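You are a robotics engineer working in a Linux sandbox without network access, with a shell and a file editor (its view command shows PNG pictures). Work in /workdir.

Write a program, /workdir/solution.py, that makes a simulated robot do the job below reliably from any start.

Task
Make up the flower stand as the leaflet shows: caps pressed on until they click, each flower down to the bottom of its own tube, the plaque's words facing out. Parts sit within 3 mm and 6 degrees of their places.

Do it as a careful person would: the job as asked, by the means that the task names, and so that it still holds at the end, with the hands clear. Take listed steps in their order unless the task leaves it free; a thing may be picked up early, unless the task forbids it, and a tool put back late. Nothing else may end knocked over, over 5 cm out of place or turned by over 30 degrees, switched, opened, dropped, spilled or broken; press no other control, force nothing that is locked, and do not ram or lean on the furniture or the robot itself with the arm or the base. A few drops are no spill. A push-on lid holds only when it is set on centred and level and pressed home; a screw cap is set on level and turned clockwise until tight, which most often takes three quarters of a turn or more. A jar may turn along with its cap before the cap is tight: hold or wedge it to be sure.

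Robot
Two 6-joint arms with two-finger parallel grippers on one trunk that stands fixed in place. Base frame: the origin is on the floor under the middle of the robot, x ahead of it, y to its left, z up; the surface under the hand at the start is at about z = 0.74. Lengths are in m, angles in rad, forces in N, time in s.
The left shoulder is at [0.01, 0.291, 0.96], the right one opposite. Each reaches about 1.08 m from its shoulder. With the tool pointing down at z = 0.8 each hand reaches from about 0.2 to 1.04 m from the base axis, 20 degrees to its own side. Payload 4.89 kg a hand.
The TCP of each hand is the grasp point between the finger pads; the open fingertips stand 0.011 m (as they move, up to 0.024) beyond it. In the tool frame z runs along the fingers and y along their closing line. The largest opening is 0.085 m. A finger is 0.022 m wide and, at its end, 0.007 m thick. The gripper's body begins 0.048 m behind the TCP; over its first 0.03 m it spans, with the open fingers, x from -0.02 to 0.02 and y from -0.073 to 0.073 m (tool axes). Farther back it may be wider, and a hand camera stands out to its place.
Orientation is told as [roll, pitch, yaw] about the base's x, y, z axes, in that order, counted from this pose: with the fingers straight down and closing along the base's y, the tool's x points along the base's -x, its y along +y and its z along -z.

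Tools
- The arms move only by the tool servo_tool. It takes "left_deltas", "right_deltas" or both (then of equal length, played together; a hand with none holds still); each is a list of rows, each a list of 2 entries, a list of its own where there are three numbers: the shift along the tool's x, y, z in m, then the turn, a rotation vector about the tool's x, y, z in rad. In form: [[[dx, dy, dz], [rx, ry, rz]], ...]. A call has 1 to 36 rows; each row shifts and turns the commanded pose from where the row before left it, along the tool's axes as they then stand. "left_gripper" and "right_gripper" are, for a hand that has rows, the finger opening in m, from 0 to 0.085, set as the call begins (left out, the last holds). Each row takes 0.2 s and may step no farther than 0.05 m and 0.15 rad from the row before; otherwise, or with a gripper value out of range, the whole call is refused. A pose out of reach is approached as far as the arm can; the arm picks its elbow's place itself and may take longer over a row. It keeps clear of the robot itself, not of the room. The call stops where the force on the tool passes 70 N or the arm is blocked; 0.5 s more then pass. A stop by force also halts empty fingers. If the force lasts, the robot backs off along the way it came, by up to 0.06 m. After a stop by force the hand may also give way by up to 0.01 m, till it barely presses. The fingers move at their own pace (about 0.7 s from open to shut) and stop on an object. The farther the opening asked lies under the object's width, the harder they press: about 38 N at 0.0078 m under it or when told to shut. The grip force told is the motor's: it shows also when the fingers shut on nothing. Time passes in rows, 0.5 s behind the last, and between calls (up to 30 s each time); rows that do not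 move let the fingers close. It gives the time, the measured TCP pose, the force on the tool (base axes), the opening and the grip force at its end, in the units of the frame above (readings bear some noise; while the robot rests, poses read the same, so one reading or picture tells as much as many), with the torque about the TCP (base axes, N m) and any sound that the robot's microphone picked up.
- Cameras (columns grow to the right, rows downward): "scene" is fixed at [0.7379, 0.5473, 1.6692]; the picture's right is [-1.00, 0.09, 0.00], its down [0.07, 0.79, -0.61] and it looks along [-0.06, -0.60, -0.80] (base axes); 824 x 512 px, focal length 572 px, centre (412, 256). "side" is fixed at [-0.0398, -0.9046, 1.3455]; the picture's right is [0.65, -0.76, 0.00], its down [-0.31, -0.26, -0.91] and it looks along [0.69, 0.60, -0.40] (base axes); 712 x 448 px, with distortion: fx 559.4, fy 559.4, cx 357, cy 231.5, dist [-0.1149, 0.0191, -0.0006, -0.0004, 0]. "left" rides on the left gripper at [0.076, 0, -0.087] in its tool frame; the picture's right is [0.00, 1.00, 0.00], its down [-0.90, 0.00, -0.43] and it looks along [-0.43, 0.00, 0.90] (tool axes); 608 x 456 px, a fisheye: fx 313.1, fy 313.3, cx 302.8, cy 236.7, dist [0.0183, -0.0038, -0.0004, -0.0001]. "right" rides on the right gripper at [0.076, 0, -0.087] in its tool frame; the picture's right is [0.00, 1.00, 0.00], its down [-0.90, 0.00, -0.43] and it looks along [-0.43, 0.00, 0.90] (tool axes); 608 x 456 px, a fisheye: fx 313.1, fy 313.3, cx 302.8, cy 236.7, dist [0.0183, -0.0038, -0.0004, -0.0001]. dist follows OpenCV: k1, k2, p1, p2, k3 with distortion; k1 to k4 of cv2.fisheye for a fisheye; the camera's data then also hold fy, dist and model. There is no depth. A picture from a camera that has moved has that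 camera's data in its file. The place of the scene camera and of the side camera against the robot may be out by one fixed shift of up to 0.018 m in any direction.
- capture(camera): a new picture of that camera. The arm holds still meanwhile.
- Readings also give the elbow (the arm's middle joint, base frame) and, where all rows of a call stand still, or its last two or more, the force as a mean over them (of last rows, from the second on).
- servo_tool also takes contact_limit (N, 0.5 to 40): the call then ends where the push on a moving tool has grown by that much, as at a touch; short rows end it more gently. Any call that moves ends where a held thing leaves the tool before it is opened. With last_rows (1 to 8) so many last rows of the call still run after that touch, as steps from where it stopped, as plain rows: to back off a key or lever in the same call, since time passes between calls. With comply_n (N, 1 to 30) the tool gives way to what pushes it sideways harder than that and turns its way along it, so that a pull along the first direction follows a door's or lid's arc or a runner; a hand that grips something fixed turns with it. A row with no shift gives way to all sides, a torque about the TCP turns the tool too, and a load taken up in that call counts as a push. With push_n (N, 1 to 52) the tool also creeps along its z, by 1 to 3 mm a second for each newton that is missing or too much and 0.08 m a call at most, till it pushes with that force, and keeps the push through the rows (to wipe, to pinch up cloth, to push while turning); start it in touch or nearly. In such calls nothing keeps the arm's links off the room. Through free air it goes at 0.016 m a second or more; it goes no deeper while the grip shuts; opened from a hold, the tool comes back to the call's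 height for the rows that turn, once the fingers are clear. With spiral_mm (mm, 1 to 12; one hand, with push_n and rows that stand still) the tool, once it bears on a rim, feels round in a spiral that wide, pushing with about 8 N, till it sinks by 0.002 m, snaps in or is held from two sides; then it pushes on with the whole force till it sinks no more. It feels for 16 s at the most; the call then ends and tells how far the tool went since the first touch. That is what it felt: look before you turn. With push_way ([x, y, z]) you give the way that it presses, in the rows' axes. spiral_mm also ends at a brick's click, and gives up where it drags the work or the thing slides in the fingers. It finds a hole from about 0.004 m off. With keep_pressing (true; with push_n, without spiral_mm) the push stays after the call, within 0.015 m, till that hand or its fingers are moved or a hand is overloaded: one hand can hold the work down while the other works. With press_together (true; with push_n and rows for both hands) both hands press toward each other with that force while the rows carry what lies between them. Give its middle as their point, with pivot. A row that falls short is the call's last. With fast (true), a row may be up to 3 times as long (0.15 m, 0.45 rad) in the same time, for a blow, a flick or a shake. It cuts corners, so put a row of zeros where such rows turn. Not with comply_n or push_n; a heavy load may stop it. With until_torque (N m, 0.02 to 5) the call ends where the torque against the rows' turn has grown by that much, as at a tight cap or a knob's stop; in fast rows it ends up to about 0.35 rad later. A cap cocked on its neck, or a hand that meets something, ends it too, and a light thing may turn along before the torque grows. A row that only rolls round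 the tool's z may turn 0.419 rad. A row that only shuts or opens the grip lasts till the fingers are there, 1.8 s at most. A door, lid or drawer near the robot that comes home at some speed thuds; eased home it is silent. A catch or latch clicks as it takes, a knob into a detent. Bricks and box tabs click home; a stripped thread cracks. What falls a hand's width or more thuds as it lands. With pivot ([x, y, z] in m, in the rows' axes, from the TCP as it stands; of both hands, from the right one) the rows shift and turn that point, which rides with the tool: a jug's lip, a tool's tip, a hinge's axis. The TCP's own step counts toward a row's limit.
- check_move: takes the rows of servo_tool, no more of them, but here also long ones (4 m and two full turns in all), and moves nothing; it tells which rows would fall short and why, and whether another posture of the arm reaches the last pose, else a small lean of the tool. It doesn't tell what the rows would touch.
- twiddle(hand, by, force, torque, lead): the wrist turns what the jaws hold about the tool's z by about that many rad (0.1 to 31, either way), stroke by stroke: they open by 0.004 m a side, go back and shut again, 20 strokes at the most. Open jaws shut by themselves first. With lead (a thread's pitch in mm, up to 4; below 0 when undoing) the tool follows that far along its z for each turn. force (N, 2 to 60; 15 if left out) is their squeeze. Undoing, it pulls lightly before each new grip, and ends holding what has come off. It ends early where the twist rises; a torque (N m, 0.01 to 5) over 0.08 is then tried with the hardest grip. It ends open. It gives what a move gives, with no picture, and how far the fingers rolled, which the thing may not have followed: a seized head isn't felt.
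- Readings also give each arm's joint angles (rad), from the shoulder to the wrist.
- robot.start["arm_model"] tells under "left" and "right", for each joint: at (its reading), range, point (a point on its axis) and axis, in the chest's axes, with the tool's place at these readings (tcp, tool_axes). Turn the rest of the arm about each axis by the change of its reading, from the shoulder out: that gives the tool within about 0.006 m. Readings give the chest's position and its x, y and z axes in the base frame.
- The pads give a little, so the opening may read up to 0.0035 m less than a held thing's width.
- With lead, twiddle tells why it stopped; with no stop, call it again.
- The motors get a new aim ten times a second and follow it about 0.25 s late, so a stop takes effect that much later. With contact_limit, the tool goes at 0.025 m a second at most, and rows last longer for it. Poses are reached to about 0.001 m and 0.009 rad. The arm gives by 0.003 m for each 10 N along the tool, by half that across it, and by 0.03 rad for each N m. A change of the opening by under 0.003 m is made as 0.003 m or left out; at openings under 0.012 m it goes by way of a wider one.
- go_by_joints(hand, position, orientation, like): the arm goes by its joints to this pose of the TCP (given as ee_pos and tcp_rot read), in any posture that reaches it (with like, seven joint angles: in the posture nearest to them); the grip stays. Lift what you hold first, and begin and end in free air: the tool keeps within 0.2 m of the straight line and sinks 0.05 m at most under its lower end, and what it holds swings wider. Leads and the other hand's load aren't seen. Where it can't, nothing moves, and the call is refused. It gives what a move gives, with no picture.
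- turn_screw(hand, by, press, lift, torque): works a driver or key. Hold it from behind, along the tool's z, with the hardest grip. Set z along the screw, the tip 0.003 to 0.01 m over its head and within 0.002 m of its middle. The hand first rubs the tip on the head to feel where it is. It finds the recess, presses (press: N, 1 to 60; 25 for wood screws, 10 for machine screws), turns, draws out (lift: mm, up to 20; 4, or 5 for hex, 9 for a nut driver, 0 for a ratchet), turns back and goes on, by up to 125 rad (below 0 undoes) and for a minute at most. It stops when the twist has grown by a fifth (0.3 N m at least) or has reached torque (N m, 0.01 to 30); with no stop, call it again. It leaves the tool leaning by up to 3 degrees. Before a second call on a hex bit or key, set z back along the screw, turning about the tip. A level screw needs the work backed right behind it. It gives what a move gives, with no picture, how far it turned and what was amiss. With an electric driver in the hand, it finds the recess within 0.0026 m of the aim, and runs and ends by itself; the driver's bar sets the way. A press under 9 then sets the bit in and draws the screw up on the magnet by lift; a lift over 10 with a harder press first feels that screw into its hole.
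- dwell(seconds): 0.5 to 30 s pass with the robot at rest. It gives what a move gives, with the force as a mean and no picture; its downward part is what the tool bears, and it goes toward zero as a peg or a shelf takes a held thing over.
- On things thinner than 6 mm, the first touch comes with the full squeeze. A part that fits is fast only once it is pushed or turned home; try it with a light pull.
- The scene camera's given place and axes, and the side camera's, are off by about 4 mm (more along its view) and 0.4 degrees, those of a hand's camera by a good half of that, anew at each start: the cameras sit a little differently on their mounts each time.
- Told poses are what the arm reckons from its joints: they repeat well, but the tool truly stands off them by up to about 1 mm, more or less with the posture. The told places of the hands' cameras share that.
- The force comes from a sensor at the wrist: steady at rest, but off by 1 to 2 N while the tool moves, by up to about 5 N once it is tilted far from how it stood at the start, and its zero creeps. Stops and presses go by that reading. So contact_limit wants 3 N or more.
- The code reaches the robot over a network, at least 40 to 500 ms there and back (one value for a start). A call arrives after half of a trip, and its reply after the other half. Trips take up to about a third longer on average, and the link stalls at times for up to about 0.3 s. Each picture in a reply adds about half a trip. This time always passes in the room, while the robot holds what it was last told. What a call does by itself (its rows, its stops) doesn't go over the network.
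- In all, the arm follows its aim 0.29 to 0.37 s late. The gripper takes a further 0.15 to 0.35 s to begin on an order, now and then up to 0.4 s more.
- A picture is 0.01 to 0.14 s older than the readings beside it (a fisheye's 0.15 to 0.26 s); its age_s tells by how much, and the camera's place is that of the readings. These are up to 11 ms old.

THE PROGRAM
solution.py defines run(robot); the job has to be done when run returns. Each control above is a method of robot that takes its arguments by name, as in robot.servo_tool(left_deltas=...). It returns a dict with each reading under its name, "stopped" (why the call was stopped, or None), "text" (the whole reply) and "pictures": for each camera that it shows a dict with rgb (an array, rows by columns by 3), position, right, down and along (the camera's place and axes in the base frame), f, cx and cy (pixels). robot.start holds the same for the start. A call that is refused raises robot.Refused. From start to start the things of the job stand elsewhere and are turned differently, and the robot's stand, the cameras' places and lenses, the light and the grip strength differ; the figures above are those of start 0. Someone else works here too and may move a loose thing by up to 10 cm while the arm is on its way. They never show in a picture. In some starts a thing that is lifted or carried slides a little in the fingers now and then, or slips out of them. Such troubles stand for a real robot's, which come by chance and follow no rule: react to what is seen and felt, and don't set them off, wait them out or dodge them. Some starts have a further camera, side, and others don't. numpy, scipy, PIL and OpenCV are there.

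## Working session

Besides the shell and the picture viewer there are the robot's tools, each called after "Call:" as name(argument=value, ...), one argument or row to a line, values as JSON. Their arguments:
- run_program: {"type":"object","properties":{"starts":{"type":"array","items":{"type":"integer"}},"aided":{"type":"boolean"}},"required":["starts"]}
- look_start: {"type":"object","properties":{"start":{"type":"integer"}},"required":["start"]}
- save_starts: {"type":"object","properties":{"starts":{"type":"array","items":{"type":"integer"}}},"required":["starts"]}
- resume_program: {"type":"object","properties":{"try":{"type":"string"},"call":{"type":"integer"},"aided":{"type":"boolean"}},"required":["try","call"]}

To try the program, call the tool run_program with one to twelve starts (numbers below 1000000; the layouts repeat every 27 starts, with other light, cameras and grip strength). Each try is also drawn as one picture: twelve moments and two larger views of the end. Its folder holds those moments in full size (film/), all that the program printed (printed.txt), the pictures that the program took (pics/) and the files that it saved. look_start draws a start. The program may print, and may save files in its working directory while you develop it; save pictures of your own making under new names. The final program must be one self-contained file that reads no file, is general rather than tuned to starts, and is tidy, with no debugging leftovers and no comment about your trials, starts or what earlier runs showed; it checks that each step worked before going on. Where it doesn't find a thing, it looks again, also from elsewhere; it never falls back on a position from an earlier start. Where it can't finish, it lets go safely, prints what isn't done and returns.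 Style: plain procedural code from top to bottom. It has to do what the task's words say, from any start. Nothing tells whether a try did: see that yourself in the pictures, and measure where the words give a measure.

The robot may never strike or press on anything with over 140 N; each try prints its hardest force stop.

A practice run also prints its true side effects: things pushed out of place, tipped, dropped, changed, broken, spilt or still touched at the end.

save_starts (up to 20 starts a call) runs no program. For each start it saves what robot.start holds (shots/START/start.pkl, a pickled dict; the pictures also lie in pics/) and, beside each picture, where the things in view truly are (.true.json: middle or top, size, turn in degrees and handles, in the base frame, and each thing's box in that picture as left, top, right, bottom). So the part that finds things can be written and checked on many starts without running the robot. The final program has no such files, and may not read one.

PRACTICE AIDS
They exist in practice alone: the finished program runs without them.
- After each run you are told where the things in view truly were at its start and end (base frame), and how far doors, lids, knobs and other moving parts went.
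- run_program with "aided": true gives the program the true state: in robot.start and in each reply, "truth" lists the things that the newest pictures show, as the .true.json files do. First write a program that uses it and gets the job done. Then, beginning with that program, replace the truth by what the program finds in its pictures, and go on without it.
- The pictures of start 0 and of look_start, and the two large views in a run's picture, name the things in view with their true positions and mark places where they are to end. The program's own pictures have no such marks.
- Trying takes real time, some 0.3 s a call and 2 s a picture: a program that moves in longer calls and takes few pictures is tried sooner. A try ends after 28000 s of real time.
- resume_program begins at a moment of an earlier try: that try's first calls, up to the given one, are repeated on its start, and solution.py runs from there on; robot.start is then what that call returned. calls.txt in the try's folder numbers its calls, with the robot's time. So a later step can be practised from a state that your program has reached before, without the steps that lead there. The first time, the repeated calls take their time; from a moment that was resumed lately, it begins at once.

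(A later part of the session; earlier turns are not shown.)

```bash
cd /workdir; cat src/d_survey.py
```

```text
# ------------------------------------------------------------------ what stands where

CELL = 0.005
CORNER = np.array([0.2, -0.85, TABLE + CELL / 2])
CELLS = (210, 330, 42)
VOTED = ('paper', 'slate', 'walnut', 'warm', 'glass', 'rubber', 'stem', *FLOWERS)
LEAFLET_SLOPE = 0.515
LEAST_MERIT = {'base': 0.1, 'leaflet': 0.1, 'tube': 0.15, 'post': 0.3, 'holder': 0.3, **dict.fromkeys(FLOWERS, 0.4)}


def cells_round(centre, radius):
    """A slice of the survey's grid round a place, and the places of its cells."""
    low = np.clip((np.asarray(centre[:2]) - radius - CORNER[:2]) // CELL, 0, np.subtract(CELLS[:2], 1)).astype(int)
    high = np.clip((np.asarray(centre[:2]) + radius - CORNER[:2]) // CELL + 1, low + 1, CELLS[:2]).astype(int)
    cut = np.s_[low[0]:high[0], low[1]:high[1], 0:CELLS[2]]
    axes = [np.float32(index * CELL + first) for index, first in zip(np.ogrid[cut], CORNER)]
    return cut, np.stack(np.broadcast_arrays(*axes), -1)


def carve(view, radius):
    """Marks the cells that this view shows to be empty: a colour tells how high its thing can be at the most."""
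    ceiling = np.full(view['colours'].shape, 255, np.uint8)
    for colour, millimetres in (('warm', 62), ('grey', 0), ('table', 0)):
        ceiling[colour_mask(view, colour) > 0] = millimetres
    ceiling = cv2.dilate(cv2.medianBlur(ceiling, 3), np.ones((5, 5)))
    cut, cells = cells_round(camera_pose(view)[:3, 3], radius)
    uv = project(view, cells)
    S['empty'][cut] |= 255 - sample(255 - ceiling, uv, False) < (cells[..., 2] - TABLE) * 1000
    return cut, cells, uv


def tally(views):
    """For each cell and colour, the percentage of the views that show the colour there. Listed things hide what is behind them."""
    S['empty'], seen = np.zeros(CELLS, bool), np.zeros(CELLS, np.uint8)
    votes = S['votes'] = {colour: np.zeros(CELLS, np.uint8) for colour in VOTED}
    for view in views:
        cut, cells, uv = carve(view, 0.45)
        eye, rays = camera_pose(view)[:3, 3], coarse_rays(view)[0]
        depth = first_hit(eye, eye + rays.reshape(-1, 3), solids_of(S['things'])).reshape(rays.shape[:2]).astype(np.float32)
        thick = cv2.dilate(colour_mask(view, 'stem'), np.ones((3, 3))) * np.uint16(BIT['stem'])
        colours = sample(view['colours'] | thick, uv, False)
        colours *= norm(cells - eye.astype(np.float32)) < sample(depth, (uv - 1.5) / 4, False) + 0.005
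        seen[cut] += colours & BIT['usable'] > 0
        for colour in VOTED:
            votes[colour][cut] += colours & BIT[colour] > 0
    weight, doubt = 100 * np.float32(seen > 1) / (seen + 1), np.where(S['empty'], np.float32(0.3), np.float32(1))
    for colour, count in votes.items():
        count[:] = np.rint(count * weight * (1 if colour in ('paper', 'slate', 'stem') else doubt))
    broad = ndimage.maximum_filter(ndimage.minimum_filter(votes['glass'], 9), 31)  # green furniture is no tube
    votes['glass'] -= np.minimum(votes['glass'], broad)
    S['seen'] = seen


def mean_vote(colour, points, turns, spots):
    """The mean share of the votes at the points, for each of many ways to turn and place them."""
    out = []
    for k in range(0, len(spots), 1000):
        places = (turns[k:k + 1000] @ points.T + (spots[k:k + 1000] - CORNER)[..., None]).swapaxes(0, 1) / CELL
        out.append(ndimage.map_coordinates(S['votes'][colour], places, np.float32, order=1, mode='nearest').mean(1) / 100)
    return np.concatenate(out)


def forget(kind, T, margin=0.006):
    """Takes a part that is accounted for out of the votes."""
    cut, cells = cells_round(T[:3, 3], 0.26)
    votes = S['votes'][SHAPES[kind]['colour']][cut]
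    live = votes > 0
    votes[live] *= box_distance(apply(inv(T), cells[live]), SHAPES[kind]['boxes']) > margin


def pattern(kind):
    """Points of a part where its colour is to be, and where not, with their weights. The first of them mark its bulk."""
    model, dice = SHAPES[kind], np.random.default_rng(0)
    boxes, colour = model['boxes'], model['colour']
    low, high = boxes[:, 0].min(0), boxes[:, 1].max(0)
    if kind in FLOWERS:
        stem = np.linspace(0.004, boxes[1, 1, 2], 30)[:, None] * UP
        aside = stem + 0.014 * np.tile([EX, EY, -EX, -EY, unit(EX + EY)], (6, 1))
        bloom = boxes[2].mean(0) + dice.uniform(-0.3, 0.3, (20, 3)) * (boxes[2, 1] - boxes[2, 0])
        return [(kind, bloom, 1.0), ('stem', stem, 1.0), ('stem', aside, -1.0)]
    if kind == 'leaflet':
        (rest, height), = resting_poses(kind)
        foot = dice.uniform((-0.24, -0.1, CELL / 2), (0.24, 0.02, CELL / 2), (400, 3))
        covered = (np.abs(foot[:, 0]) < 0.21) & (foot[:, 1] > -0.07)
        foot = apply(inv(shift(z=height) @ rest), foot)
        return [(colour, foot[covered], 1.0), (colour, foot[~covered], -1.0)]
    inside = dice.permutation(box_points(boxes, 0.004 if norm(high - low) < 0.2 else 0.008, False))[:90]
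    around = dice.uniform(low - 0.014, high + 0.014, (3000, 3))
    return [(colour, inside, 1.0), (colour, around[box_distance(around, boxes) > 0.006][:150], -0.8)]


def resting_poses(kind):
    """The ways in which a part may rest: each a turn, and the heights of its origin over the table."""
    side, edge, level = turn(y=np.pi / 2), turn(x=np.pi / 2), np.eye(4)
    ways = {'base': [(level, 0.024)], 'holder': [(level, 0.032)], 'leaflet': [(turn(x=-LEAFLET_SLOPE), 0.139)],
            'rail': [(level, 0.006), (edge, 0.024)], 'post': [(level, 0.0405), (side, 0.009), (edge, 0.024)],
            'plaque': [(edge, 0.0015)], 'tube': [(level, 0.0655), (level, 0.0575), (side, 0.0125)], 'cap': [(level, 0.007), (side, 0.0155)]}
    return ways.get(kind, [])


def search(kind, rest, height, dice):
    """The pose at which the votes fit a part best, and how well: near one way of resting, or with none anywhere."""
    terms, askew = pattern(kind), rest is None
    votes, pivot = S['votes'][terms[0][0]], terms[0][1].mean(0)
    if not askew:
        level = int(np.clip((height + rest[2, :3] @ pivot) / CELL, 0, 12))
        votes = votes[:, :, level:level + 1]
    votes = ndimage.uniform_filter(votes, 3, np.float32) if askew else votes
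    cells = np.argwhere(votes > max(15, (0.7 if askew else 0.4) * votes.max()))
    if not len(cells):
        return 0.0, None
    count = 20000 if askew else 3000
    spots = cells[dice.integers(len(cells), size=count)] * CELL + CORNER
    if askew:
        turns = Rotation.from_quat(dice.normal(size=(count, 4))).as_matrix()
    else:
        turns = Rotation.from_euler('z', dice.uniform(0, 6.3, count)).as_matrix() @ rest[:3, :3]
        spots[:, 2] = TABLE + height + rest[2, :3] @ pivot
    size = np.ptp(SHAPES[kind]['skin'], axis=0).max()
    for spread in np.geomspace(0.012, 0.0015, 12):
        score = sum(weight * mean_vote(colour, points - pivot, turns, spots) for colour, points, weight in terms)
        order = np.argsort(-score)[:30]
        best = score[order[0]], frame(spots[order[0]], turns[order[0], :, 2], turns[order[0], :, 1]) @ shift(*-pivot)
        order = np.tile(order, 20)
        noise = dice.normal(0, spread, (len(order), 6)) * [1, 1, askew, askew / size, askew / size, 1.5 / size]
        noise[:30] = 0
        spots, turns = spots[order] + noise[:, :3], Rotation.from_rotvec(noise[:, 3:]).as_matrix() @ turns[order]
    return best


def nearest_views(views, place, count=5):
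    """The nearest of the views that show a place."""
    screens = solids_of(loose('leaflet'))
    views = [view for view in views if shows(view, 'usable', place) and not hidden(camera_pose(view)[:3, 3], place[None], screens)]
    return sorted(views, key=lambda view: norm(camera_pose(view)[:3, 3] - place))[:count]


def freedom(kind, distance, turning):
    """How far a fit may move a part. Heavy things stay level, and a round part is not turned about its own axis."""
    if kind in ('base', 'holder'):
        return [distance, distance, 0.0003, 0.0005, 0.0005, turning]
    return [distance] * 3 + [turning, turning, 1e-6 if SHAPES[kind]['barrel'] else turning]


def hole_brightness(base, views):
    """How bright the pictures are where a base at this pose would have its holes."""
    points = apply(base, [(x + dx, ROW + dy, 0) for x in SOCKETS for dx in (-0.004, 0.004) for dy in (0.004, 0.008)])
    return np.mean([light_at(view, project(view, points)).mean() for view in views])


def solids_of(things):
    return [(thing['T'], SHAPES[thing['kind']]['boxes']) for thing in things if thing['kind'] not in ('tube', 'backdrop')]


def find(kind, views):
    """The likeliest pose of a part that is not yet accounted for, or None."""
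    least = LEAST_MERIT.get(kind, 0.2)
    dice, best = np.random.default_rng(0), (least, None)
    anywhere = [] if kind in ('base', 'holder', 'leaflet') else [(None, None)] * 2
    for rest, height in resting_poses(kind) + anywhere:
        if rest is None and best[0] > (1.1 if kind == 'tube' else 2) * least:
            break
        score, T = search(kind, rest, height, dice)
        near = nearest_views(views, apply(T, SHAPES[kind]['boxes'][0].mean(0))) if score > 0.08 else []
        if near:
            if kind == 'base':
                T = min((T, T @ turn(z=np.pi)), key=lambda B: hole_brightness(B, near))
            T, support = fit(kind, T, near, freedom(kind, 0.005, 0.1), (10, 6, 4), (2, 1.5), solids_of(S['things']))
            merit = score * support * (0.85 if rest is None else 1)
            S.setdefault('dbg', []).append((kind, rest is None, round(float(score), 2), round(support, 2), T))
            best = max(best, (merit, T), key=lambda item: item[0])
    return best[1]


def level_frame(kind, T):
    """The pose, for a round part turned about its own axis so that its y is level."""
    if not SHAPES[kind]['barrel']:
        return T
    return frame(T[:3, 3], T[:3, 2], np.cross(UP, T[:3, 2]) if abs(T[2, 2]) < 0.95 else EY)


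def account_for(kind, T, slot=None):
    """Enters a thing in the list; from now on its model stands for it among the obstacles."""
    thing = dict(kind=kind, T=level_frame(kind, T), slot=slot)
    S['things'].append(thing)
    forget(kind, T)
    cut, cells = cells_round(T[:3, 3], 0.26)
    footprint = cKDTree(apply(T, SHAPES[kind]['skin'])[:, :2])
    S['empty'][cut] |= (footprint.query(cells[:, :, 0, :2], distance_upper_bound=0.009)[0] < 1)[..., None]
    return thing


def loose(kind):
    return [thing for thing in S['things'] if thing['kind'] == kind and thing['slot'] is None]


def in_slot(slot):
    return next((thing for thing in S['things'] if thing['slot'] == slot), None)


def base_pose():
    return loose('base')[0]['T']


def seat(slot):
    return base_pose() @ shift(*SLOTS[slot][1])


def drop_from_list(thing):
    S['things'] = [other for other in S['things'] if other is not thing]
```

```bash
cd /workdir; cat src/e_motion.py
```

```text
# ------------------------------------------------------------------ moving

def reading(hand, name):
    return S['reading'][hand + '_' + name]


def measured(hand):
    T = shift(*reading(hand, 'ee_pos'))
    T[:3, :3] = Rotation.from_euler('xyz', reading(hand, 'tcp_rot')).as_matrix()
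    return T @ DOWNWARD


def opening(hand):
    return min(WIDE, max(0.0, reading(hand, 'gripper_width')))


def steps(A, B, step=0.045, turning=0.13):
    D = inv(A) @ B
    move = np.r_[D[:3, 3], rotvec(D)]
    count = max(1, math.ceil(max(norm(move[:3]) / step, norm(move[3:]) / turning) - 1e-6))
    return [A @ small(move * k / count) for k in range(1, count + 1)]


def sweep(hand, A, B):
    """Poses from A to B that turn the wrist the way round that stays within its range."""
    first, last = arm_solution(hand, A)[0][5], arm_solution(hand, B)[0][5]
    distance, lean = norm(B[:3, 3] - A[:3, 3]), rotvec(swing(A[:3, 2], B[:3, 2]))
    count = max(1, math.ceil(max(distance / 0.04, (norm(lean) + abs(last - first) + 2.5 * distance) / 0.14)))
    path = [A]
    for share in np.arange(1, count + 1) / count:
        T = placed(turn(*lean * share) @ A, A[:3, 3] + (B[:3, 3] - A[:3, 3]) * share)
        T = T @ turn(z=wrap(first + (last - first) * share - arm_solution(hand, T)[0][5]))
        path += steps(path[-1], T, 0.048, 0.145)
    return path[1:]


def play(paths, grips=None, **options):
    """Moves the hands along their paths. Tells whether a touch that was asked for ended the move."""
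    length = max(len(path) for path in paths.values())
    for first in range(0, length, 36):
        call, before = {}, dict(S['aim'])
        for hand, path in paths.items():
            call[hand + '_deltas'] = []
            for k in range(first, min(first + 36, length)):
                goal = path[min(k, len(path) - 1)]
                D = inv(S['aim'][hand]) @ goal
                call[hand + '_deltas'].append([D[:3, 3].tolist(), rotvec(D).tolist()])
                S['aim'][hand] = goal
            if grips and hand in grips:
                call[hand + '_gripper'] = float(grips[hand])
        try:
            S['reading'] = S['robot'].servo_tool(**call, **options)
        except S['robot'].Refused as refusal:
            S['aim'] = before
            raise Trouble('a move was refused: %s' % refusal)
        stopped = S['reading']['stopped'] or ''
        S['clicked'] |= any(sound in S['reading']['text'].partition('heard')[2] for sound in ('snap', 'click'))
        if 'as much as was asked' in stopped:
            for hand in paths:
                way = unit(S['aim'][hand][:3, 3] - before[hand][:3, 3])
                S['aim'][hand] = shift(*way * (way @ (measured(hand) - before[hand])[:3, 3])) @ before[hand]
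            return True
        if 'spiral_mm' in options and 'left the tool' not in stopped:
            S['aim'].update({hand: measured(hand) if stopped else placed(before[hand], measured(hand)[:3, 3]) for hand in paths})
        elif stopped:
            S['aim'].update({hand: measured(hand) for hand in paths})
            raise Trouble(stopped.split(';')[0])
    return False


def move(hand, path):
    """Follows a path through free air, and makes up for what the hand misses its end by."""
    goal = path[-1]
    for _ in range(3):
        play({hand: path + [goal]})
        distance, twist = apart(goal, measured(hand))
        if distance < 0.003 and twist < 0.014:
            return
        print('  short', round(distance * 1000, 1), round(twist * 1000), reading(hand, 'force'))
        if norm(reading(hand, 'force')) > 9:
            raise Trouble('the %s hand met something' % hand)
        S['aim'][hand] = measured(hand)
        path = steps(S['aim'][hand], goal, 0.02)
    if distance > 0.02 or twist > 0.1:
        raise Trouble('the %s hand fell short of its aim' % hand)


def straight(hand, T, step=0.045):
    move(hand, steps(S['aim'][hand], T, step))


def feel(hand, way, limit, step=0.004):
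    """Moves by the vector way until the push has grown by limit; tells whether it did."""
    return play({hand: steps(S['aim'][hand], shift(*way) @ S['aim'][hand], step)}, contact_limit=limit)


def set_grip(hand, width):
    play({hand: [S['aim'][hand]]}, {hand: width})


def open_wide(hand):
    if not S['held'][hand] and opening(hand) < WIDE - 0.005:
        set_grip(hand, WIDE)


def settle(hand, T, spots, tolerance):
    """Goes to T, and again until the tool's points spots are within tolerance of their places sideways."""
    path = steps(S['aim'][hand], T, 0.02)
    for _ in range(8):
        play({hand: path + [T]})
        if norm(reading(hand, 'force')) > 9 or apart(T, measured(hand))[0] > 0.006:
            S['aim'][hand] = measured(hand)
            raise Trouble('the %s hand met something' % hand)
        miss = norm((apply(T, spots) - apply(measured(hand), spots))[..., :2]).max()
        if miss < tolerance:
            return
        D = inv(T) @ measured(hand)
        S['aim'][hand] = T @ small(np.r_[D[:3, 3], rotvec(D)] * (0.25 if miss < 0.0008 else 0.8))
        path = [shift(0.002, 0.002, 0.002) @ T @ turn(0.013, 0.013, 0.013), T]
    if miss > 0.003:
        raise Trouble('the %s hand fell short of its aim' % hand)


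# ------------------------------------------------------------------ keeping clear

def gather_obstacles(leave_out=None):
    """Collects points on all that stands on the table."""
    height = np.logical_and.accumulate(~S['empty'] & (S['seen'] > 1), axis=2).sum(2)
    level = np.arange(CELLS[2])
    skin = (level < height[..., None]) & (level >= ndimage.minimum_filter(height, 3)[..., None] - 1)
    points = [np.argwhere(skin) * CELL + CORNER]
    points += [apply(thing['T'], SHAPES[thing['kind']]['skin']) for thing in S['things'] if thing is not leave_out]
    S['obstacles'] = cKDTree(np.vstack(points))


def solid_gap(T, boxes):
    """The gap between posed boxes and the obstacles, up to 3 cm."""
    low, high = boxes[:, 0].min(0), boxes[:, 1].max(0)
    tree = S['obstacles']
    near = apply(inv(T), tree.data[tree.query_ball_point(apply(T, (low + high) / 2), norm(high - low) / 2 + 0.03)])
    near = near[((near > low - 0.03) & (near < high + 0.03)).all(1)]
    return min(0.03, box_distance(near, boxes).min()) if len(near) else 0.03


def room_to_grip(T):
    """The gap round a hand at T whose fingers open and shut."""
    return min(solid_gap(T, hand_boxes(width)) for width in (0.0, 0.04, WIDE))


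def lowest(T, boxes):
    return T[2, 3] + (boxes * T[2, :3]).min(1).sum(1).min()


def robot_solids(hand, T):
    """The hand at a pose, and what it holds."""
    solids = [(T, hand_boxes(opening(hand)))]
    if S['held'][hand]:
        solids.append((T @ S['held'][hand]['in_hand'], SHAPES[S['held'][hand]['kind']]['boxes']))
    return solids


def arm_gap(hand, T):
    """The gap between the arm's links and the table or the things on it."""
    points = arm_points(hand, T)
    return min(S['obstacles'].query(points, distance_upper_bound=0.12)[0].min(), points[:, 2].min() - TABLE) - 0.075


def rest_pose(hand):
    return tool_pose((0.34, 0.56 * SIDE[hand], 1.1))


def arms_gap(hand, T, parked=False):
    """The gap between this arm at T and the other arm, as it stands or as it would when parked."""
    other = OTHER[hand]
    there = rest_pose(other) if parked else S['aim'][other]
    mine, theirs = arm_points(hand, T), arm_points(other, there)
    gap = norm(mine[:, None] - theirs).min() - 0.15
    if norm(T[:3, 3] - there[:3, 3]) < 0.55:
        my_solids, their_solids = robot_solids(hand, T), robot_solids(other, there)
        skin = np.vstack([apply(P, box_points(boxes, 0.03)) for P, boxes in their_solids])
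        for solids, points, radius in ((my_solids, theirs, 0.07), (their_solids, mine, 0.07), (my_solids, skin, 0.02)):
            gap = min([gap] + [box_distance(apply(inv(P), points), boxes).min() - radius for P, boxes in solids])
    return gap


def room_gap(hand, T):
    """The gap between the arm at T, with its load, and all else but the other arm."""
    return min([arm_gap(hand, T)] + [min(solid_gap(P, boxes), lowest(P, boxes) - TABLE) for P, boxes in robot_solids(hand, T)])


def raised(hand, T, z):
    """The pose at height z or more, drawn back towards the shoulder as far as the arm's reach needs."""
    T = at_height(T, max(z, T[2, 3]))
    back = unit((np.array([0.06, 0.42 * SIDE[hand], 0.0]) - T[:3, 3]) * (1, 1, 0))
    for _ in range(30):
        if arm_solution(hand, T)[1] > 0.015:
            break
        T = shift(*0.01 * back) @ T
    return T


def ways_out(hand, T):
    """Poses from which the hand may rise: where it is, drawn back along its fingers, or if it is free, moved aside."""
    away = unit((T - S['aim'][OTHER[hand]])[:3, 3] * (1, 1, 0))
    aside = (away + 0.2 * UP, -EX, EY, -EY) if room_gap(hand, T) > 0.001 else ()
    return [T, T @ shift(z=-0.08)] + [shift(*0.1 * way) @ T for way in aside]


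def climb_out(hand, T):
    """A path from a cramped pose up to free air, each step of it the best of some that are drawn at random."""
    dice, path = np.random.default_rng(0), [T]
    least, close = min(room_gap(hand, T), 0.004) - 0.001, min(arms_gap(hand, T), 0.0) - 0.006
    while len(path) < 40 and not all(room_gap(hand, P) > 0.014 for P in steps(path[-1], raised(hand, path[-1], 1.08), 0.02)):
        best = (-np.inf, path[-1])
        for _ in range(20):
            P = shift(*0.008 * unit(dice.normal(size=3))) @ path[-1] @ turn(*dice.normal(0, 0.025, 3))
            gap = room_gap(hand, P) if ease(hand, P) > -0.1 else -1
            merit = 0.5 * P[2, 3] - 0.5 * P[:3, 3] @ T[:3, 2] - 0.3 * P[0, 3] + 2 * min(gap, 0.02)
            if gap >= least and merit > best[0] and arms_gap(hand, P) >= close:
                best = (merit, P)
        path.append(best[1])
    return path


def route(hand, B, A=None):
    """A clear path to B, or None: up, across and down, no higher than need be."""
    A, margin = S['aim'][hand] if A is None else A, 0.015
    leaving, arriving = (min(room_gap(hand, T), margin) - 0.003 for T in (A, B))
    close = min(arms_gap(hand, A), 0.0) - 0.006
    verdicts = {}

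    def leg(P, Q, least):
        key = P.tobytes() + Q.tobytes()
        if key not in verdicts:
            path = sweep(hand, P, Q) if apart(P, Q)[1] > 0.01 else steps(P, Q, 0.03)
            clear = all(ease(hand, T) > -0.1 and room_gap(hand, T) >= least and arms_gap(hand, T) >= close for T in path)
            verdicts[key] = path if clear else None
        return verdicts[key]

    floor = 0.93 if norm((A - B)[:2, 3]) > 0.2 else 0.0
    heights = max(A[2, 3], B[2, 3], floor) + np.array([0.0, 0.03, 0.06, 0.1, 0.15, 0.2, 0.26])
    heights = [max(min(A[2, 3], B[2, 3]), floor), *heights[heights < 1.26]]
    for detour, start, end, z in itertools.product((0.0, 0.12), ways_out(hand, A), ways_out(hand, B), heights):
        high = [raised(hand, start, z), raised(hand, end, z)]
        if detour:
            high[1:1] = [shift(-detour, detour * SIDE[hand], 0) @ T for T in high]
        corners, path = [A, start, *high, end, B], []
        for P, Q, least in zip(corners, corners[1:], [leaving] * 2 + [margin - 0.003] * (len(high) - 1) + [arriving] * 2):
            part = leg(P, Q, least) if sum(apart(P, Q)) > 1e-5 else []
            if part is None:
                break
            path += part
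        else:
            return path
    return None


def winding_route(hand, B):
    """A clear path to B, or None, for when one of its ends is cramped."""
    out, back = climb_out(hand, S['aim'][hand]), climb_out(hand, B)
    across = route(hand, back[-1], out[-1])
    return None if across is None else out + across + back[::-1]


def travel(hand, T):
    path = route(hand, T) if arms_gap(hand, T) > 0 else None
    if path is None:
        park(OTHER[hand])
        path = route(hand, T)
    if path is None:
        path = winding_route(hand, T)
    if path is None:
        raise Trouble('no clear way for the %s hand' % hand)
    move(hand, path or [T])


def park(hand, other_too=True):
    """Takes a hand to its resting place, high on its own side; if need be the other hand goes first."""
    T = rest_pose(hand)
    if apart(S['aim'][hand], T)[0] < 0.01:
        return
    path = route(hand, T)
    if path is None and other_too:
        park(OTHER[hand], False)
        path = route(hand, T)
    if path is None:
        play({hand: climb_out(hand, S['aim'][hand])}, contact_limit=8)
        path = route(hand, T)
    if path is None:
        raise Trouble('no clear way back for the %s hand' % hand)
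    move(hand, path)
    open_wide(hand)


# ------------------------------------------------------------------ looking

def look(hand):
    """Takes a picture with a hand's camera."""
    picture = S['robot'].capture(camera=hand)['pictures'][hand]
    tool = frame(picture['position'], picture['along'], picture['down']) @ inv(MOUNT)
    S['offsets'][hand].append(measured(hand)[:3, 3] - tool[:3, 3])
    tool = shift(*np.mean(S['offsets'][hand], 0)) @ tool
    other = OTHER[hand]
    return make_view(hand, picture, tool, [(tool, hand_boxes(opening(hand))[:-1]), (measured(other), hand_boxes(opening(other)))])


def viewpoint(hand, target, rate, distances):
    """The best clear tool pose that has the target in the free part of the picture. rate(eye) gives an eye's cost."""
    choices = []
    aside = MOUNT @ turn(x=0.15)
    for distance, rise, bearing in itertools.product(distances, (0.55, 0.75, 0.95, 1.15), np.arange(18) * np.pi / 9):
        sight = -np.array([math.cos(rise) * math.cos(bearing), math.cos(rise) * math.sin(bearing), math.sin(rise)])
        eye = target - distance * sight
        cost = rate(eye)
        for roll in np.arange(8) * np.pi / 4:
            T = frame(eye, sight, UP) @ turn(z=roll) @ inv(aside)
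            lean = angle(T[:3, 2], -UP)
            if lean < 1.0:
                choices.append((cost + 0.3 * lean ** 2 + 0.03 * apart(T, S['aim'][hand])[1], T))
    for _, T in sorted(choices, key=lambda choice: choice[0]):
        if ease(hand, T) > 0.3 and arms_gap(hand, T) > 0.015 and room_gap(hand, T) > 0.018:
            path = route(hand, T)
            if path is not None:
                return path + [T]
    return None
```

```bash
cd /workdir; cat src/f_stock.py src/g_plan.py
```

```text
# ------------------------------------------------------------------ taking stock

def sweep_table():
    """Pictures of the whole table from both hands."""
    for hand in HANDS:
        if S['things']:
            park(hand)
        open_wide(hand)
    spots = [(0.44, 0.47, 0.0), (0.65, 0.49, 0.0), (0.84, 0.48, 0.1), (0.81, 0.17, 0.1), (0.63, 0.16, 0.0), (0.44, 0.16, 0.0)]
    views = []
    for x, y, lean in spots:
        goals = {hand: tool_pose((x, y * SIDE[hand], 1.07), 0.0, lean) for hand in HANDS}
        play({hand: sweep(hand, S['aim'][hand], T) + [T] for hand, T in goals.items()})
        views += [look(hand) for hand in HANDS]
    return views


def words_seen(T, views):
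    """How plainly the red words show on the plaque's front at this pose."""
    face = apply(T, box_points(np.array([box((0, -0.0015, 0), (0.056, 0, 0.02))]), 0.001))
    best = 0.0
    for view in views:
        sight = camera_pose(view)[:3, 3] - T[:3, 3]
        if -unit(sight) @ T[:3, 1] > 0.3 and shows(view, 'usable', face).all():
            red, green, blue = np.log(light_at(view, project(view, face)) + 0.01).T
            best = max(best, np.ptp(np.percentile(red + blue - 2 * green, (30, 95))))
    return best


def facing_front(T, views):
    """The plaque's pose, turned so that its front is the face with the words."""
    return max((T, T @ turn(z=np.pi)), key=lambda P: words_seen(P, views))


def locate_base(views, known):
    """The base's pose, or None: at its place among the known things if it is still there, else anywhere."""
    for thing in known:
        near = nearest_views(views, thing['T'][:3, 3], 6) if thing['kind'] == 'base' else []
        if near:
            fitted = solids_of([other for other in known if other['slot'] is not None])
            T, support = fit('base', thing['T'], near, freedom('base', 0.003, 0.02), (), (6, 3, 2), fitted)
            if support > 0.55:
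                return T
    return find('base', views)


def list_fixtures(views):
    """Lists the leaflet with what is behind it, the base, and the parts that are fitted to the base."""
    known = S['things']
    S['things'] = loose('leaflet')
    tally(views)
    leaflet = S['things'].pop()['T'] if S['things'] else find('leaflet', views)
    if leaflet is not None:
        account_for('leaflet', leaflet)
        account_for('backdrop', frame(apply(leaflet, (0, 0, -0.157)), UP, EX))
    base = locate_base(views, known)
    if base is None:
        S['things'] = known or S['things']
        gather_obstacles()
        raise Trouble('the base was not found')
    old = next((thing['T'] for thing in known if thing['kind'] == 'base'), base)
    account_for('base', base)
    for thing in known:
        if thing['slot'] is not None:
            account_for(thing['kind'], base @ inv(old) @ thing['T'], thing['slot'])


def missing(kind):
    """How many parts of a kind are not on the list."""
    return sum(entry[0] == kind for entry in SLOTS) - sum(thing['kind'] == kind for thing in S['things'])


def take_stock(views):
    """Lists all that the views show."""
    list_fixtures(views)
    S['views'] = views
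    for kind in PARTS:
        for _ in range(missing(kind)):
            T = find('holder', views) if kind == 'plaque' else None
            if T is not None:
                account_for('block', T)
            else:
                T = find(kind, views)
            if T is None:
                break
            account_for(kind, facing_front(T, views) if kind == 'plaque' else T)
    print('  missing', [kind for kind in PARTS if missing(kind)])
    gather_obstacles()


def views_of_base(hand):
    """Pictures of the base from nearby, with the wrist turned three ways."""
    views = []
    park(OTHER[hand])
    for yaw in (-1.6, 0.0, 1.6):
        poses = [tool_pose(base_pose()[:3, 3] + (-back, 0.02 * SIDE[hand], up), yaw)
                 for up in (0.16, 0.2, 0.26) for back in (0.0, 0.04, 0.08)]
        T = next((T for T in poses if ease(hand, T) > 0.2 and room_gap(hand, T) > 0.018), None)
        if T is not None:
            travel(hand, T)
            views.append(look(hand))
    return views


def views_from_elsewhere(views):
    """Pictures of the places that the sweep shows badly: the far side of the table, behind the leaflet and round the base."""
    targets = [np.array([0.95, y, TABLE]) for y in (-0.55, -0.3, 0.3, 0.55)] + [apply(base_pose(), (0, y, -0.024)) for y in (-0.07, 0.07)]
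    targets += [apply(thing['T'], (x, 0.1, 0)) for thing in loose('backdrop') for x in (-0.2, 0.2)]
    screens, more = solids_of(S['things']), []
    for target in sorted(targets * 2, key=lambda spot: (spot[1] > 0, abs(spot[1]))):
        sights = np.array([unit(camera_pose(view)[:3, 3] - target) for view in nearest_views(views + more, target, 8)] + [UP])

        def rate(eye):
            sight = eye - target
            return 3 * norm(sight) + 2 * (sights @ unit(sight)).max() + 9 * hidden(eye, target[None] + 0.02 * UP, screens)[0]

        hand = 'left' if target[1] > 0 else 'right'
        park(OTHER[hand])
        path = viewpoint(hand, target, rate, (0.26, 0.33))
        if path:
            move(hand, path)
            more.append(look(hand))
    return more


def survey():
    """Looks the table over and lists what is on it. The first time, it also finds how the cameras sit."""
    views = sweep_table()
    if not S['calibrated']:
        list_fixtures(views)
        calibrate(views, base_pose())
        take_stock(views)
        views += views_of_base('left') + views_of_base('right')
        calibrate(views, base_pose())
        S['calibrated'] = True
    take_stock(views)
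    if any(missing(kind) for kind in PARTS):
        take_stock(views + views_from_elsewhere(views))


def shift_stand(base):
    """Takes the base, and all that is fitted to it, to be at a new pose."""
    change = base @ inv(base_pose())
    for thing in S['things']:
        if thing['kind'] == 'base' or thing['slot'] is not None:
            thing['T'] = change @ thing['T']


def find_base_again(hand):
    """Looks for the base round its last place with one hand, while the other holds a part."""
    views = []
    for dx, dy in ((-0.08, -0.1), (0.04, -0.1), (0.04, 0.1), (-0.08, 0.1)):
        T = raised(hand, tool_pose(base_pose()[:3, 3] + (dx, dy, 0)), 1.06)
        path = route(hand, T) if arms_gap(hand, T) > 0 else None
        if path:
            move(hand, path)
            views.append(look(hand))
    known = {key: S[key] for key in ('things', 'empty', 'seen')}
    S['things'] = loose('leaflet')
    tally(views)
    base = locate_base(views, known['things'])
    S.update(known)
    if base is None:
        raise Trouble('the base was not found')
    shift_stand(base)
    gather_obstacles()


# ------------------------------------------------------------------ choosing a hold

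def pinch(kind, width):
    """The opening at which the fingers come to rest on a part; a cap gives."""
    return 0.018 if kind == 'cap' else width


def pinches(kind):
    """Where a part may be pinched: the closing direction, the width, the place, how far the fingertips pass it,
    the tool's angles to the part's axis in degrees, and a cost."""
    if kind in FLOWERS:
        stem, neck, _, width = FLOWERS[kind]
        ways = [(EY, 0.005, z * UP, 0.008, range(45, 160, 15), 0.2 + 3 * (stem - z)) for z in (0.02, 0.05, 0.08, 0.11)]
        for lean in range(50, 80, 5):
            slope, half = math.tan(math.radians(90 - lean)), 0.012 / math.sin(math.radians(lean))
            highest = min(neck - half - slope * width / 2 - 0.003, stem - half - 0.003)
            ways += [(EY, 0.005, (highest - back) * UP, 0.008, [lean], 0.0) for back in (0.0, 0.012, 0.026)]
        return ways
    return {'post': [(EX, 0.018, 0.014 * UP, 0.012, range(-90, 91, 15), 0.0), (EY, 0.048, 0.012 * UP, 0.012, range(-90, 91, 15), 0.15)],
            'plaque': [(EY, 0.003, 0.015 * UP, 0.011, range(-30, 31, 10), 0.0)],
            'rail': [(EY, 0.048, x * EX, 0.0045, range(-30, 31, 10), 8 * x) for x in (0.0, 0.031, 0.062)],
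            'tube': [(EY, 0.025, 0.044 * UP, 0.011, range(-60, 61, 15), 0.0), (EY, 0.025, 0.02 * UP, 0.008, range(45, 140, 15), 0.2),
                     (EY, 0.025, -0.02 * UP, 0.008, range(45, 140, 15), 0.2)],
            'cap': [(EY, 0.031, 0 * UP, 0.0055, range(-180, 180, 15), 0.0)]}[kind]


def holds(kind):
    """Ways to hold a part: the tool's pose in the part's frame, the width between the fingers, and a cost."""
    out = []
    for (closing, width, place, depth, leans, cost), side in itertools.product(pinches(kind), (1, -1)):
        palm = hand_boxes(width)[[2, 3, 6, 7, 8, 9, 10]]
        for lean in np.radians(leans):
            G = frame(place, -turn(*closing * lean)[:3, 2], side * closing) @ shift(z=depth - fingertip(pinch(kind, width)))
            if box_distance(apply(inv(G), SHAPES[kind]['skin']), palm).min() > 0.0015:
                out.append((G, width, cost))
    return out


def between_pads(thing, T, width):
    """Whether the pads, short of their rims, would close on the thing with the tool at T."""
    tip = fingertip(pinch(thing['kind'], width))
    space = np.array([[(-0.009, -width / 2 - 0.001, tip - 0.03), (0.009, width / 2 + 0.001, tip - 0.003)]])
    return box_distance(apply(inv(T) @ thing['T'], SHAPES[thing['kind']]['skin']), space).min() < 0


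def ranked(hand, poses, steepest):
    """The poses that the arm reaches, each with a cost, the cheapest first."""
    out = []
    for T in poses[-poses[:, 2, 2] > math.cos(steepest)]:
        comfort = ease(hand, T)
        if comfort > 0.05:
            out.append((angle(T[:3, 2], -UP) ** 2 + 0.5 * (1 - comfort) ** 2 + 0.02 * abs(arm_solution(hand, T)[0][5]), T))
    return sorted(out, key=lambda item: item[0])


def clearest(hand, choices, openings, rise, aslant=False):
    """The best of the ranked poses once the room round the open fingers counts: cost, pose, opening and the way out.

    The way out is upward or, where aslant allows it, back along the fingers.
    """
    best = (np.inf, None, None, None)
    for cost, T in choices:
        if cost >= best[0]:
            break
        for width in np.minimum(openings, WIDE) if arm_gap(hand, T) > 0.002 else ():
            boxes = hand_boxes(width)
            gap = min(solid_gap(T, boxes), lowest(T, boxes[8:]) - TABLE - 0.005)
            for way in (UP, -T[:3, 2])[:1 + aslant] if gap > 0.0015 else ():
                total = cost + 0.6 * max(0.0, 1 - gap / 0.012) ** 2 + 0.1 * (width < openings[0]) + 0.3 * (way is not UP)
                out = [shift(*share * rise * way) @ T for share in (0.25, 0.5, 1.0)]
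                if (total < best[0] and ease(hand, out[-1]) > 0 and all(solid_gap(P, boxes) > 0.0015 for P in out)
                        and arms_gap(hand, out[-1], True) > 0.02):
                    best = (total, T, width, way)
    return best


def free_places(kind):
    """Poses in which a part may be laid down where the table is clear and in easy reach."""
    spots = np.array([(x, y, TABLE + 0.01) for x in np.arange(0.38, 0.8, 0.03) for y in np.arange(-0.5, 0.5, 0.03)])
    room = S['obstacles'].query(spots)[0]
    merit = np.minimum(room, 0.15) - 0.1 * np.abs(spots[:, 0] - 0.55) - 0.05 * np.abs(spots[:, 1])
    middle, poses = SHAPES[kind]['skin'].mean(0) * (kind not in FLOWERS) + 0.1 * UP * (kind in FLOWERS), []
    for _ in range(4):
        spot = spots[np.argmax(merit)]
        merit[norm(spots - spot) < 0.16] = -1
        for (rest, height), yaw in itertools.product(laying_poses(kind), np.arange(8) * np.pi / 4):
            T = turn(z=yaw) @ rest
            T = placed(T, np.r_[spot[:2] - apply(T, middle)[:2], TABLE + height])
            if solid_gap(T, SHAPES[kind]['boxes']) > 0.015:
                poses.append(T)
    return np.array(poses).reshape(-1, 4, 4)


def laying_poses(kind):
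    """The ways in which a part is laid down. A cap that is let go on its rim, well tilted, drops the right way up."""
    if kind in FLOWERS:
        _, neck, length, width = FLOWERS[kind]
        return [(turn(y=np.pi / 2 - width / (neck + length)), 0.003)]
    if kind == 'cap':
        return [(np.eye(4), 0.007), (turn(y=0.7), 0.016)]
    return resting_poses(kind)[{'post': np.s_[:2], 'tube': np.s_[1:]}.get(kind, np.s_[:1])]


def shortfall(kind, G):
    """How far over its seat a part must be let go for the fingers to clear the cap; a flower slides down the rest."""
    return max(0.0, FLOWER_DEPTH + 0.003 - lowest(G, hand_boxes(0.005)[[0, 4]])) if kind in FLOWERS else 0.0


def puts_for(hand, kind, G, slot, places):
    """The ranked tool poses that bring a part, held by G, into its slot, or else to one of the places."""
    alike = np.array(SHAPES[kind]['alike'])
    if slot is None:
        return ranked(hand, (places[:, None] @ alike @ G).reshape(-1, 4, 4), 1.25 if kind == 'cap' else 1.0)
    short = shortfall(kind, G)
    puts = ranked(hand, shift(z=short) @ seat(slot) @ alike @ G, 0.6 if kind == 'cap' else 1.4)
    return [(cost + 25 * short, T) for cost, T in puts if short < 0.036]


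def best_put(hand, kind, puts, width, slot):
    if slot is None:
        puts = [(cost, T) for cost, T in puts if lowest(T, hand_boxes(pinch(kind, width))[[0, 4]]) > TABLE - 0.003]
    return clearest(hand, puts, [width + 0.012], 0.03 if slot is None else SLOTS[slot][2] + 0.02)[:2]


def repeats(hand, T):
    """How often a pick like this one has been repeated in the work on the present slot."""
    return max(0, sum(other == hand and norm((P - T)[:3, 3]) < 0.03 and P[:3, 1] @ T[:3, 1] > 0.9 for other, P in S['tried']) - 1)


def plan_move(thing, slot, hands=HANDS):
    """The best hand and hold for taking a thing into a slot, or with no slot to a free place; None if there is none."""
    kind, alike = thing['kind'], np.array(SHAPES[thing['kind']]['alike'])
    gather_obstacles()
    places = free_places(kind) if slot is None else None
    gather_obstacles(thing)
    options = []
    for G, width, cost in holds(kind):
        tips = hand_boxes(pinch(kind, width))[[0, 4]]
        poses = [shift(z=max(0.0, TABLE + 0.0015 - lowest(T, tips))) @ T for T in thing['T'] @ alike @ G if T[2, 2] < -0.25]
        poses = np.array([T for T in poses if between_pads(thing, T, width)]).reshape(-1, 4, 4)
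        for hand in hands:
            picks = sorted(((price + 0.3 * repeats(hand, T), T) for price, T in ranked(hand, poses, 1.3)), key=lambda item: item[0])
            puts = puts_for(hand, kind, G, slot, places) if picks else []
            if puts:
                options.append((cost + picks[0][0] + puts[0][0], cost, hand, width, picks, puts))
    best = None
    for bound, cost, hand, width, picks, puts in sorted(options, key=lambda option: option[0]):
        if best and bound >= best['cost']:
            break
        pick_cost, pick, wide, way = clearest(hand, picks, [width + 0.024, width + 0.014], 0.05, kind in (*FLOWERS, 'cap'))
        cost += pick_cost + (best_put(hand, kind, puts, width, slot)[0] if pick is not None else 0.0)
        if cost < (best['cost'] if best else np.inf):
            best = dict(cost=cost, hand=hand, pick=pick, width=width, opening=wide, way=way)
    gather_obstacles()
    return best


def plan_put(hand, slot):
    """The tool pose that brings the held part into a slot, or with no slot to a free place; None if there is none."""
    kind, in_hand, width = (S['held'][hand][key] for key in ('kind', 'in_hand', 'width'))
    puts = puts_for(hand, kind, inv(in_hand), slot, free_places(kind) if slot is None else None)
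    return best_put(hand, kind, puts, width, slot)[1]
```

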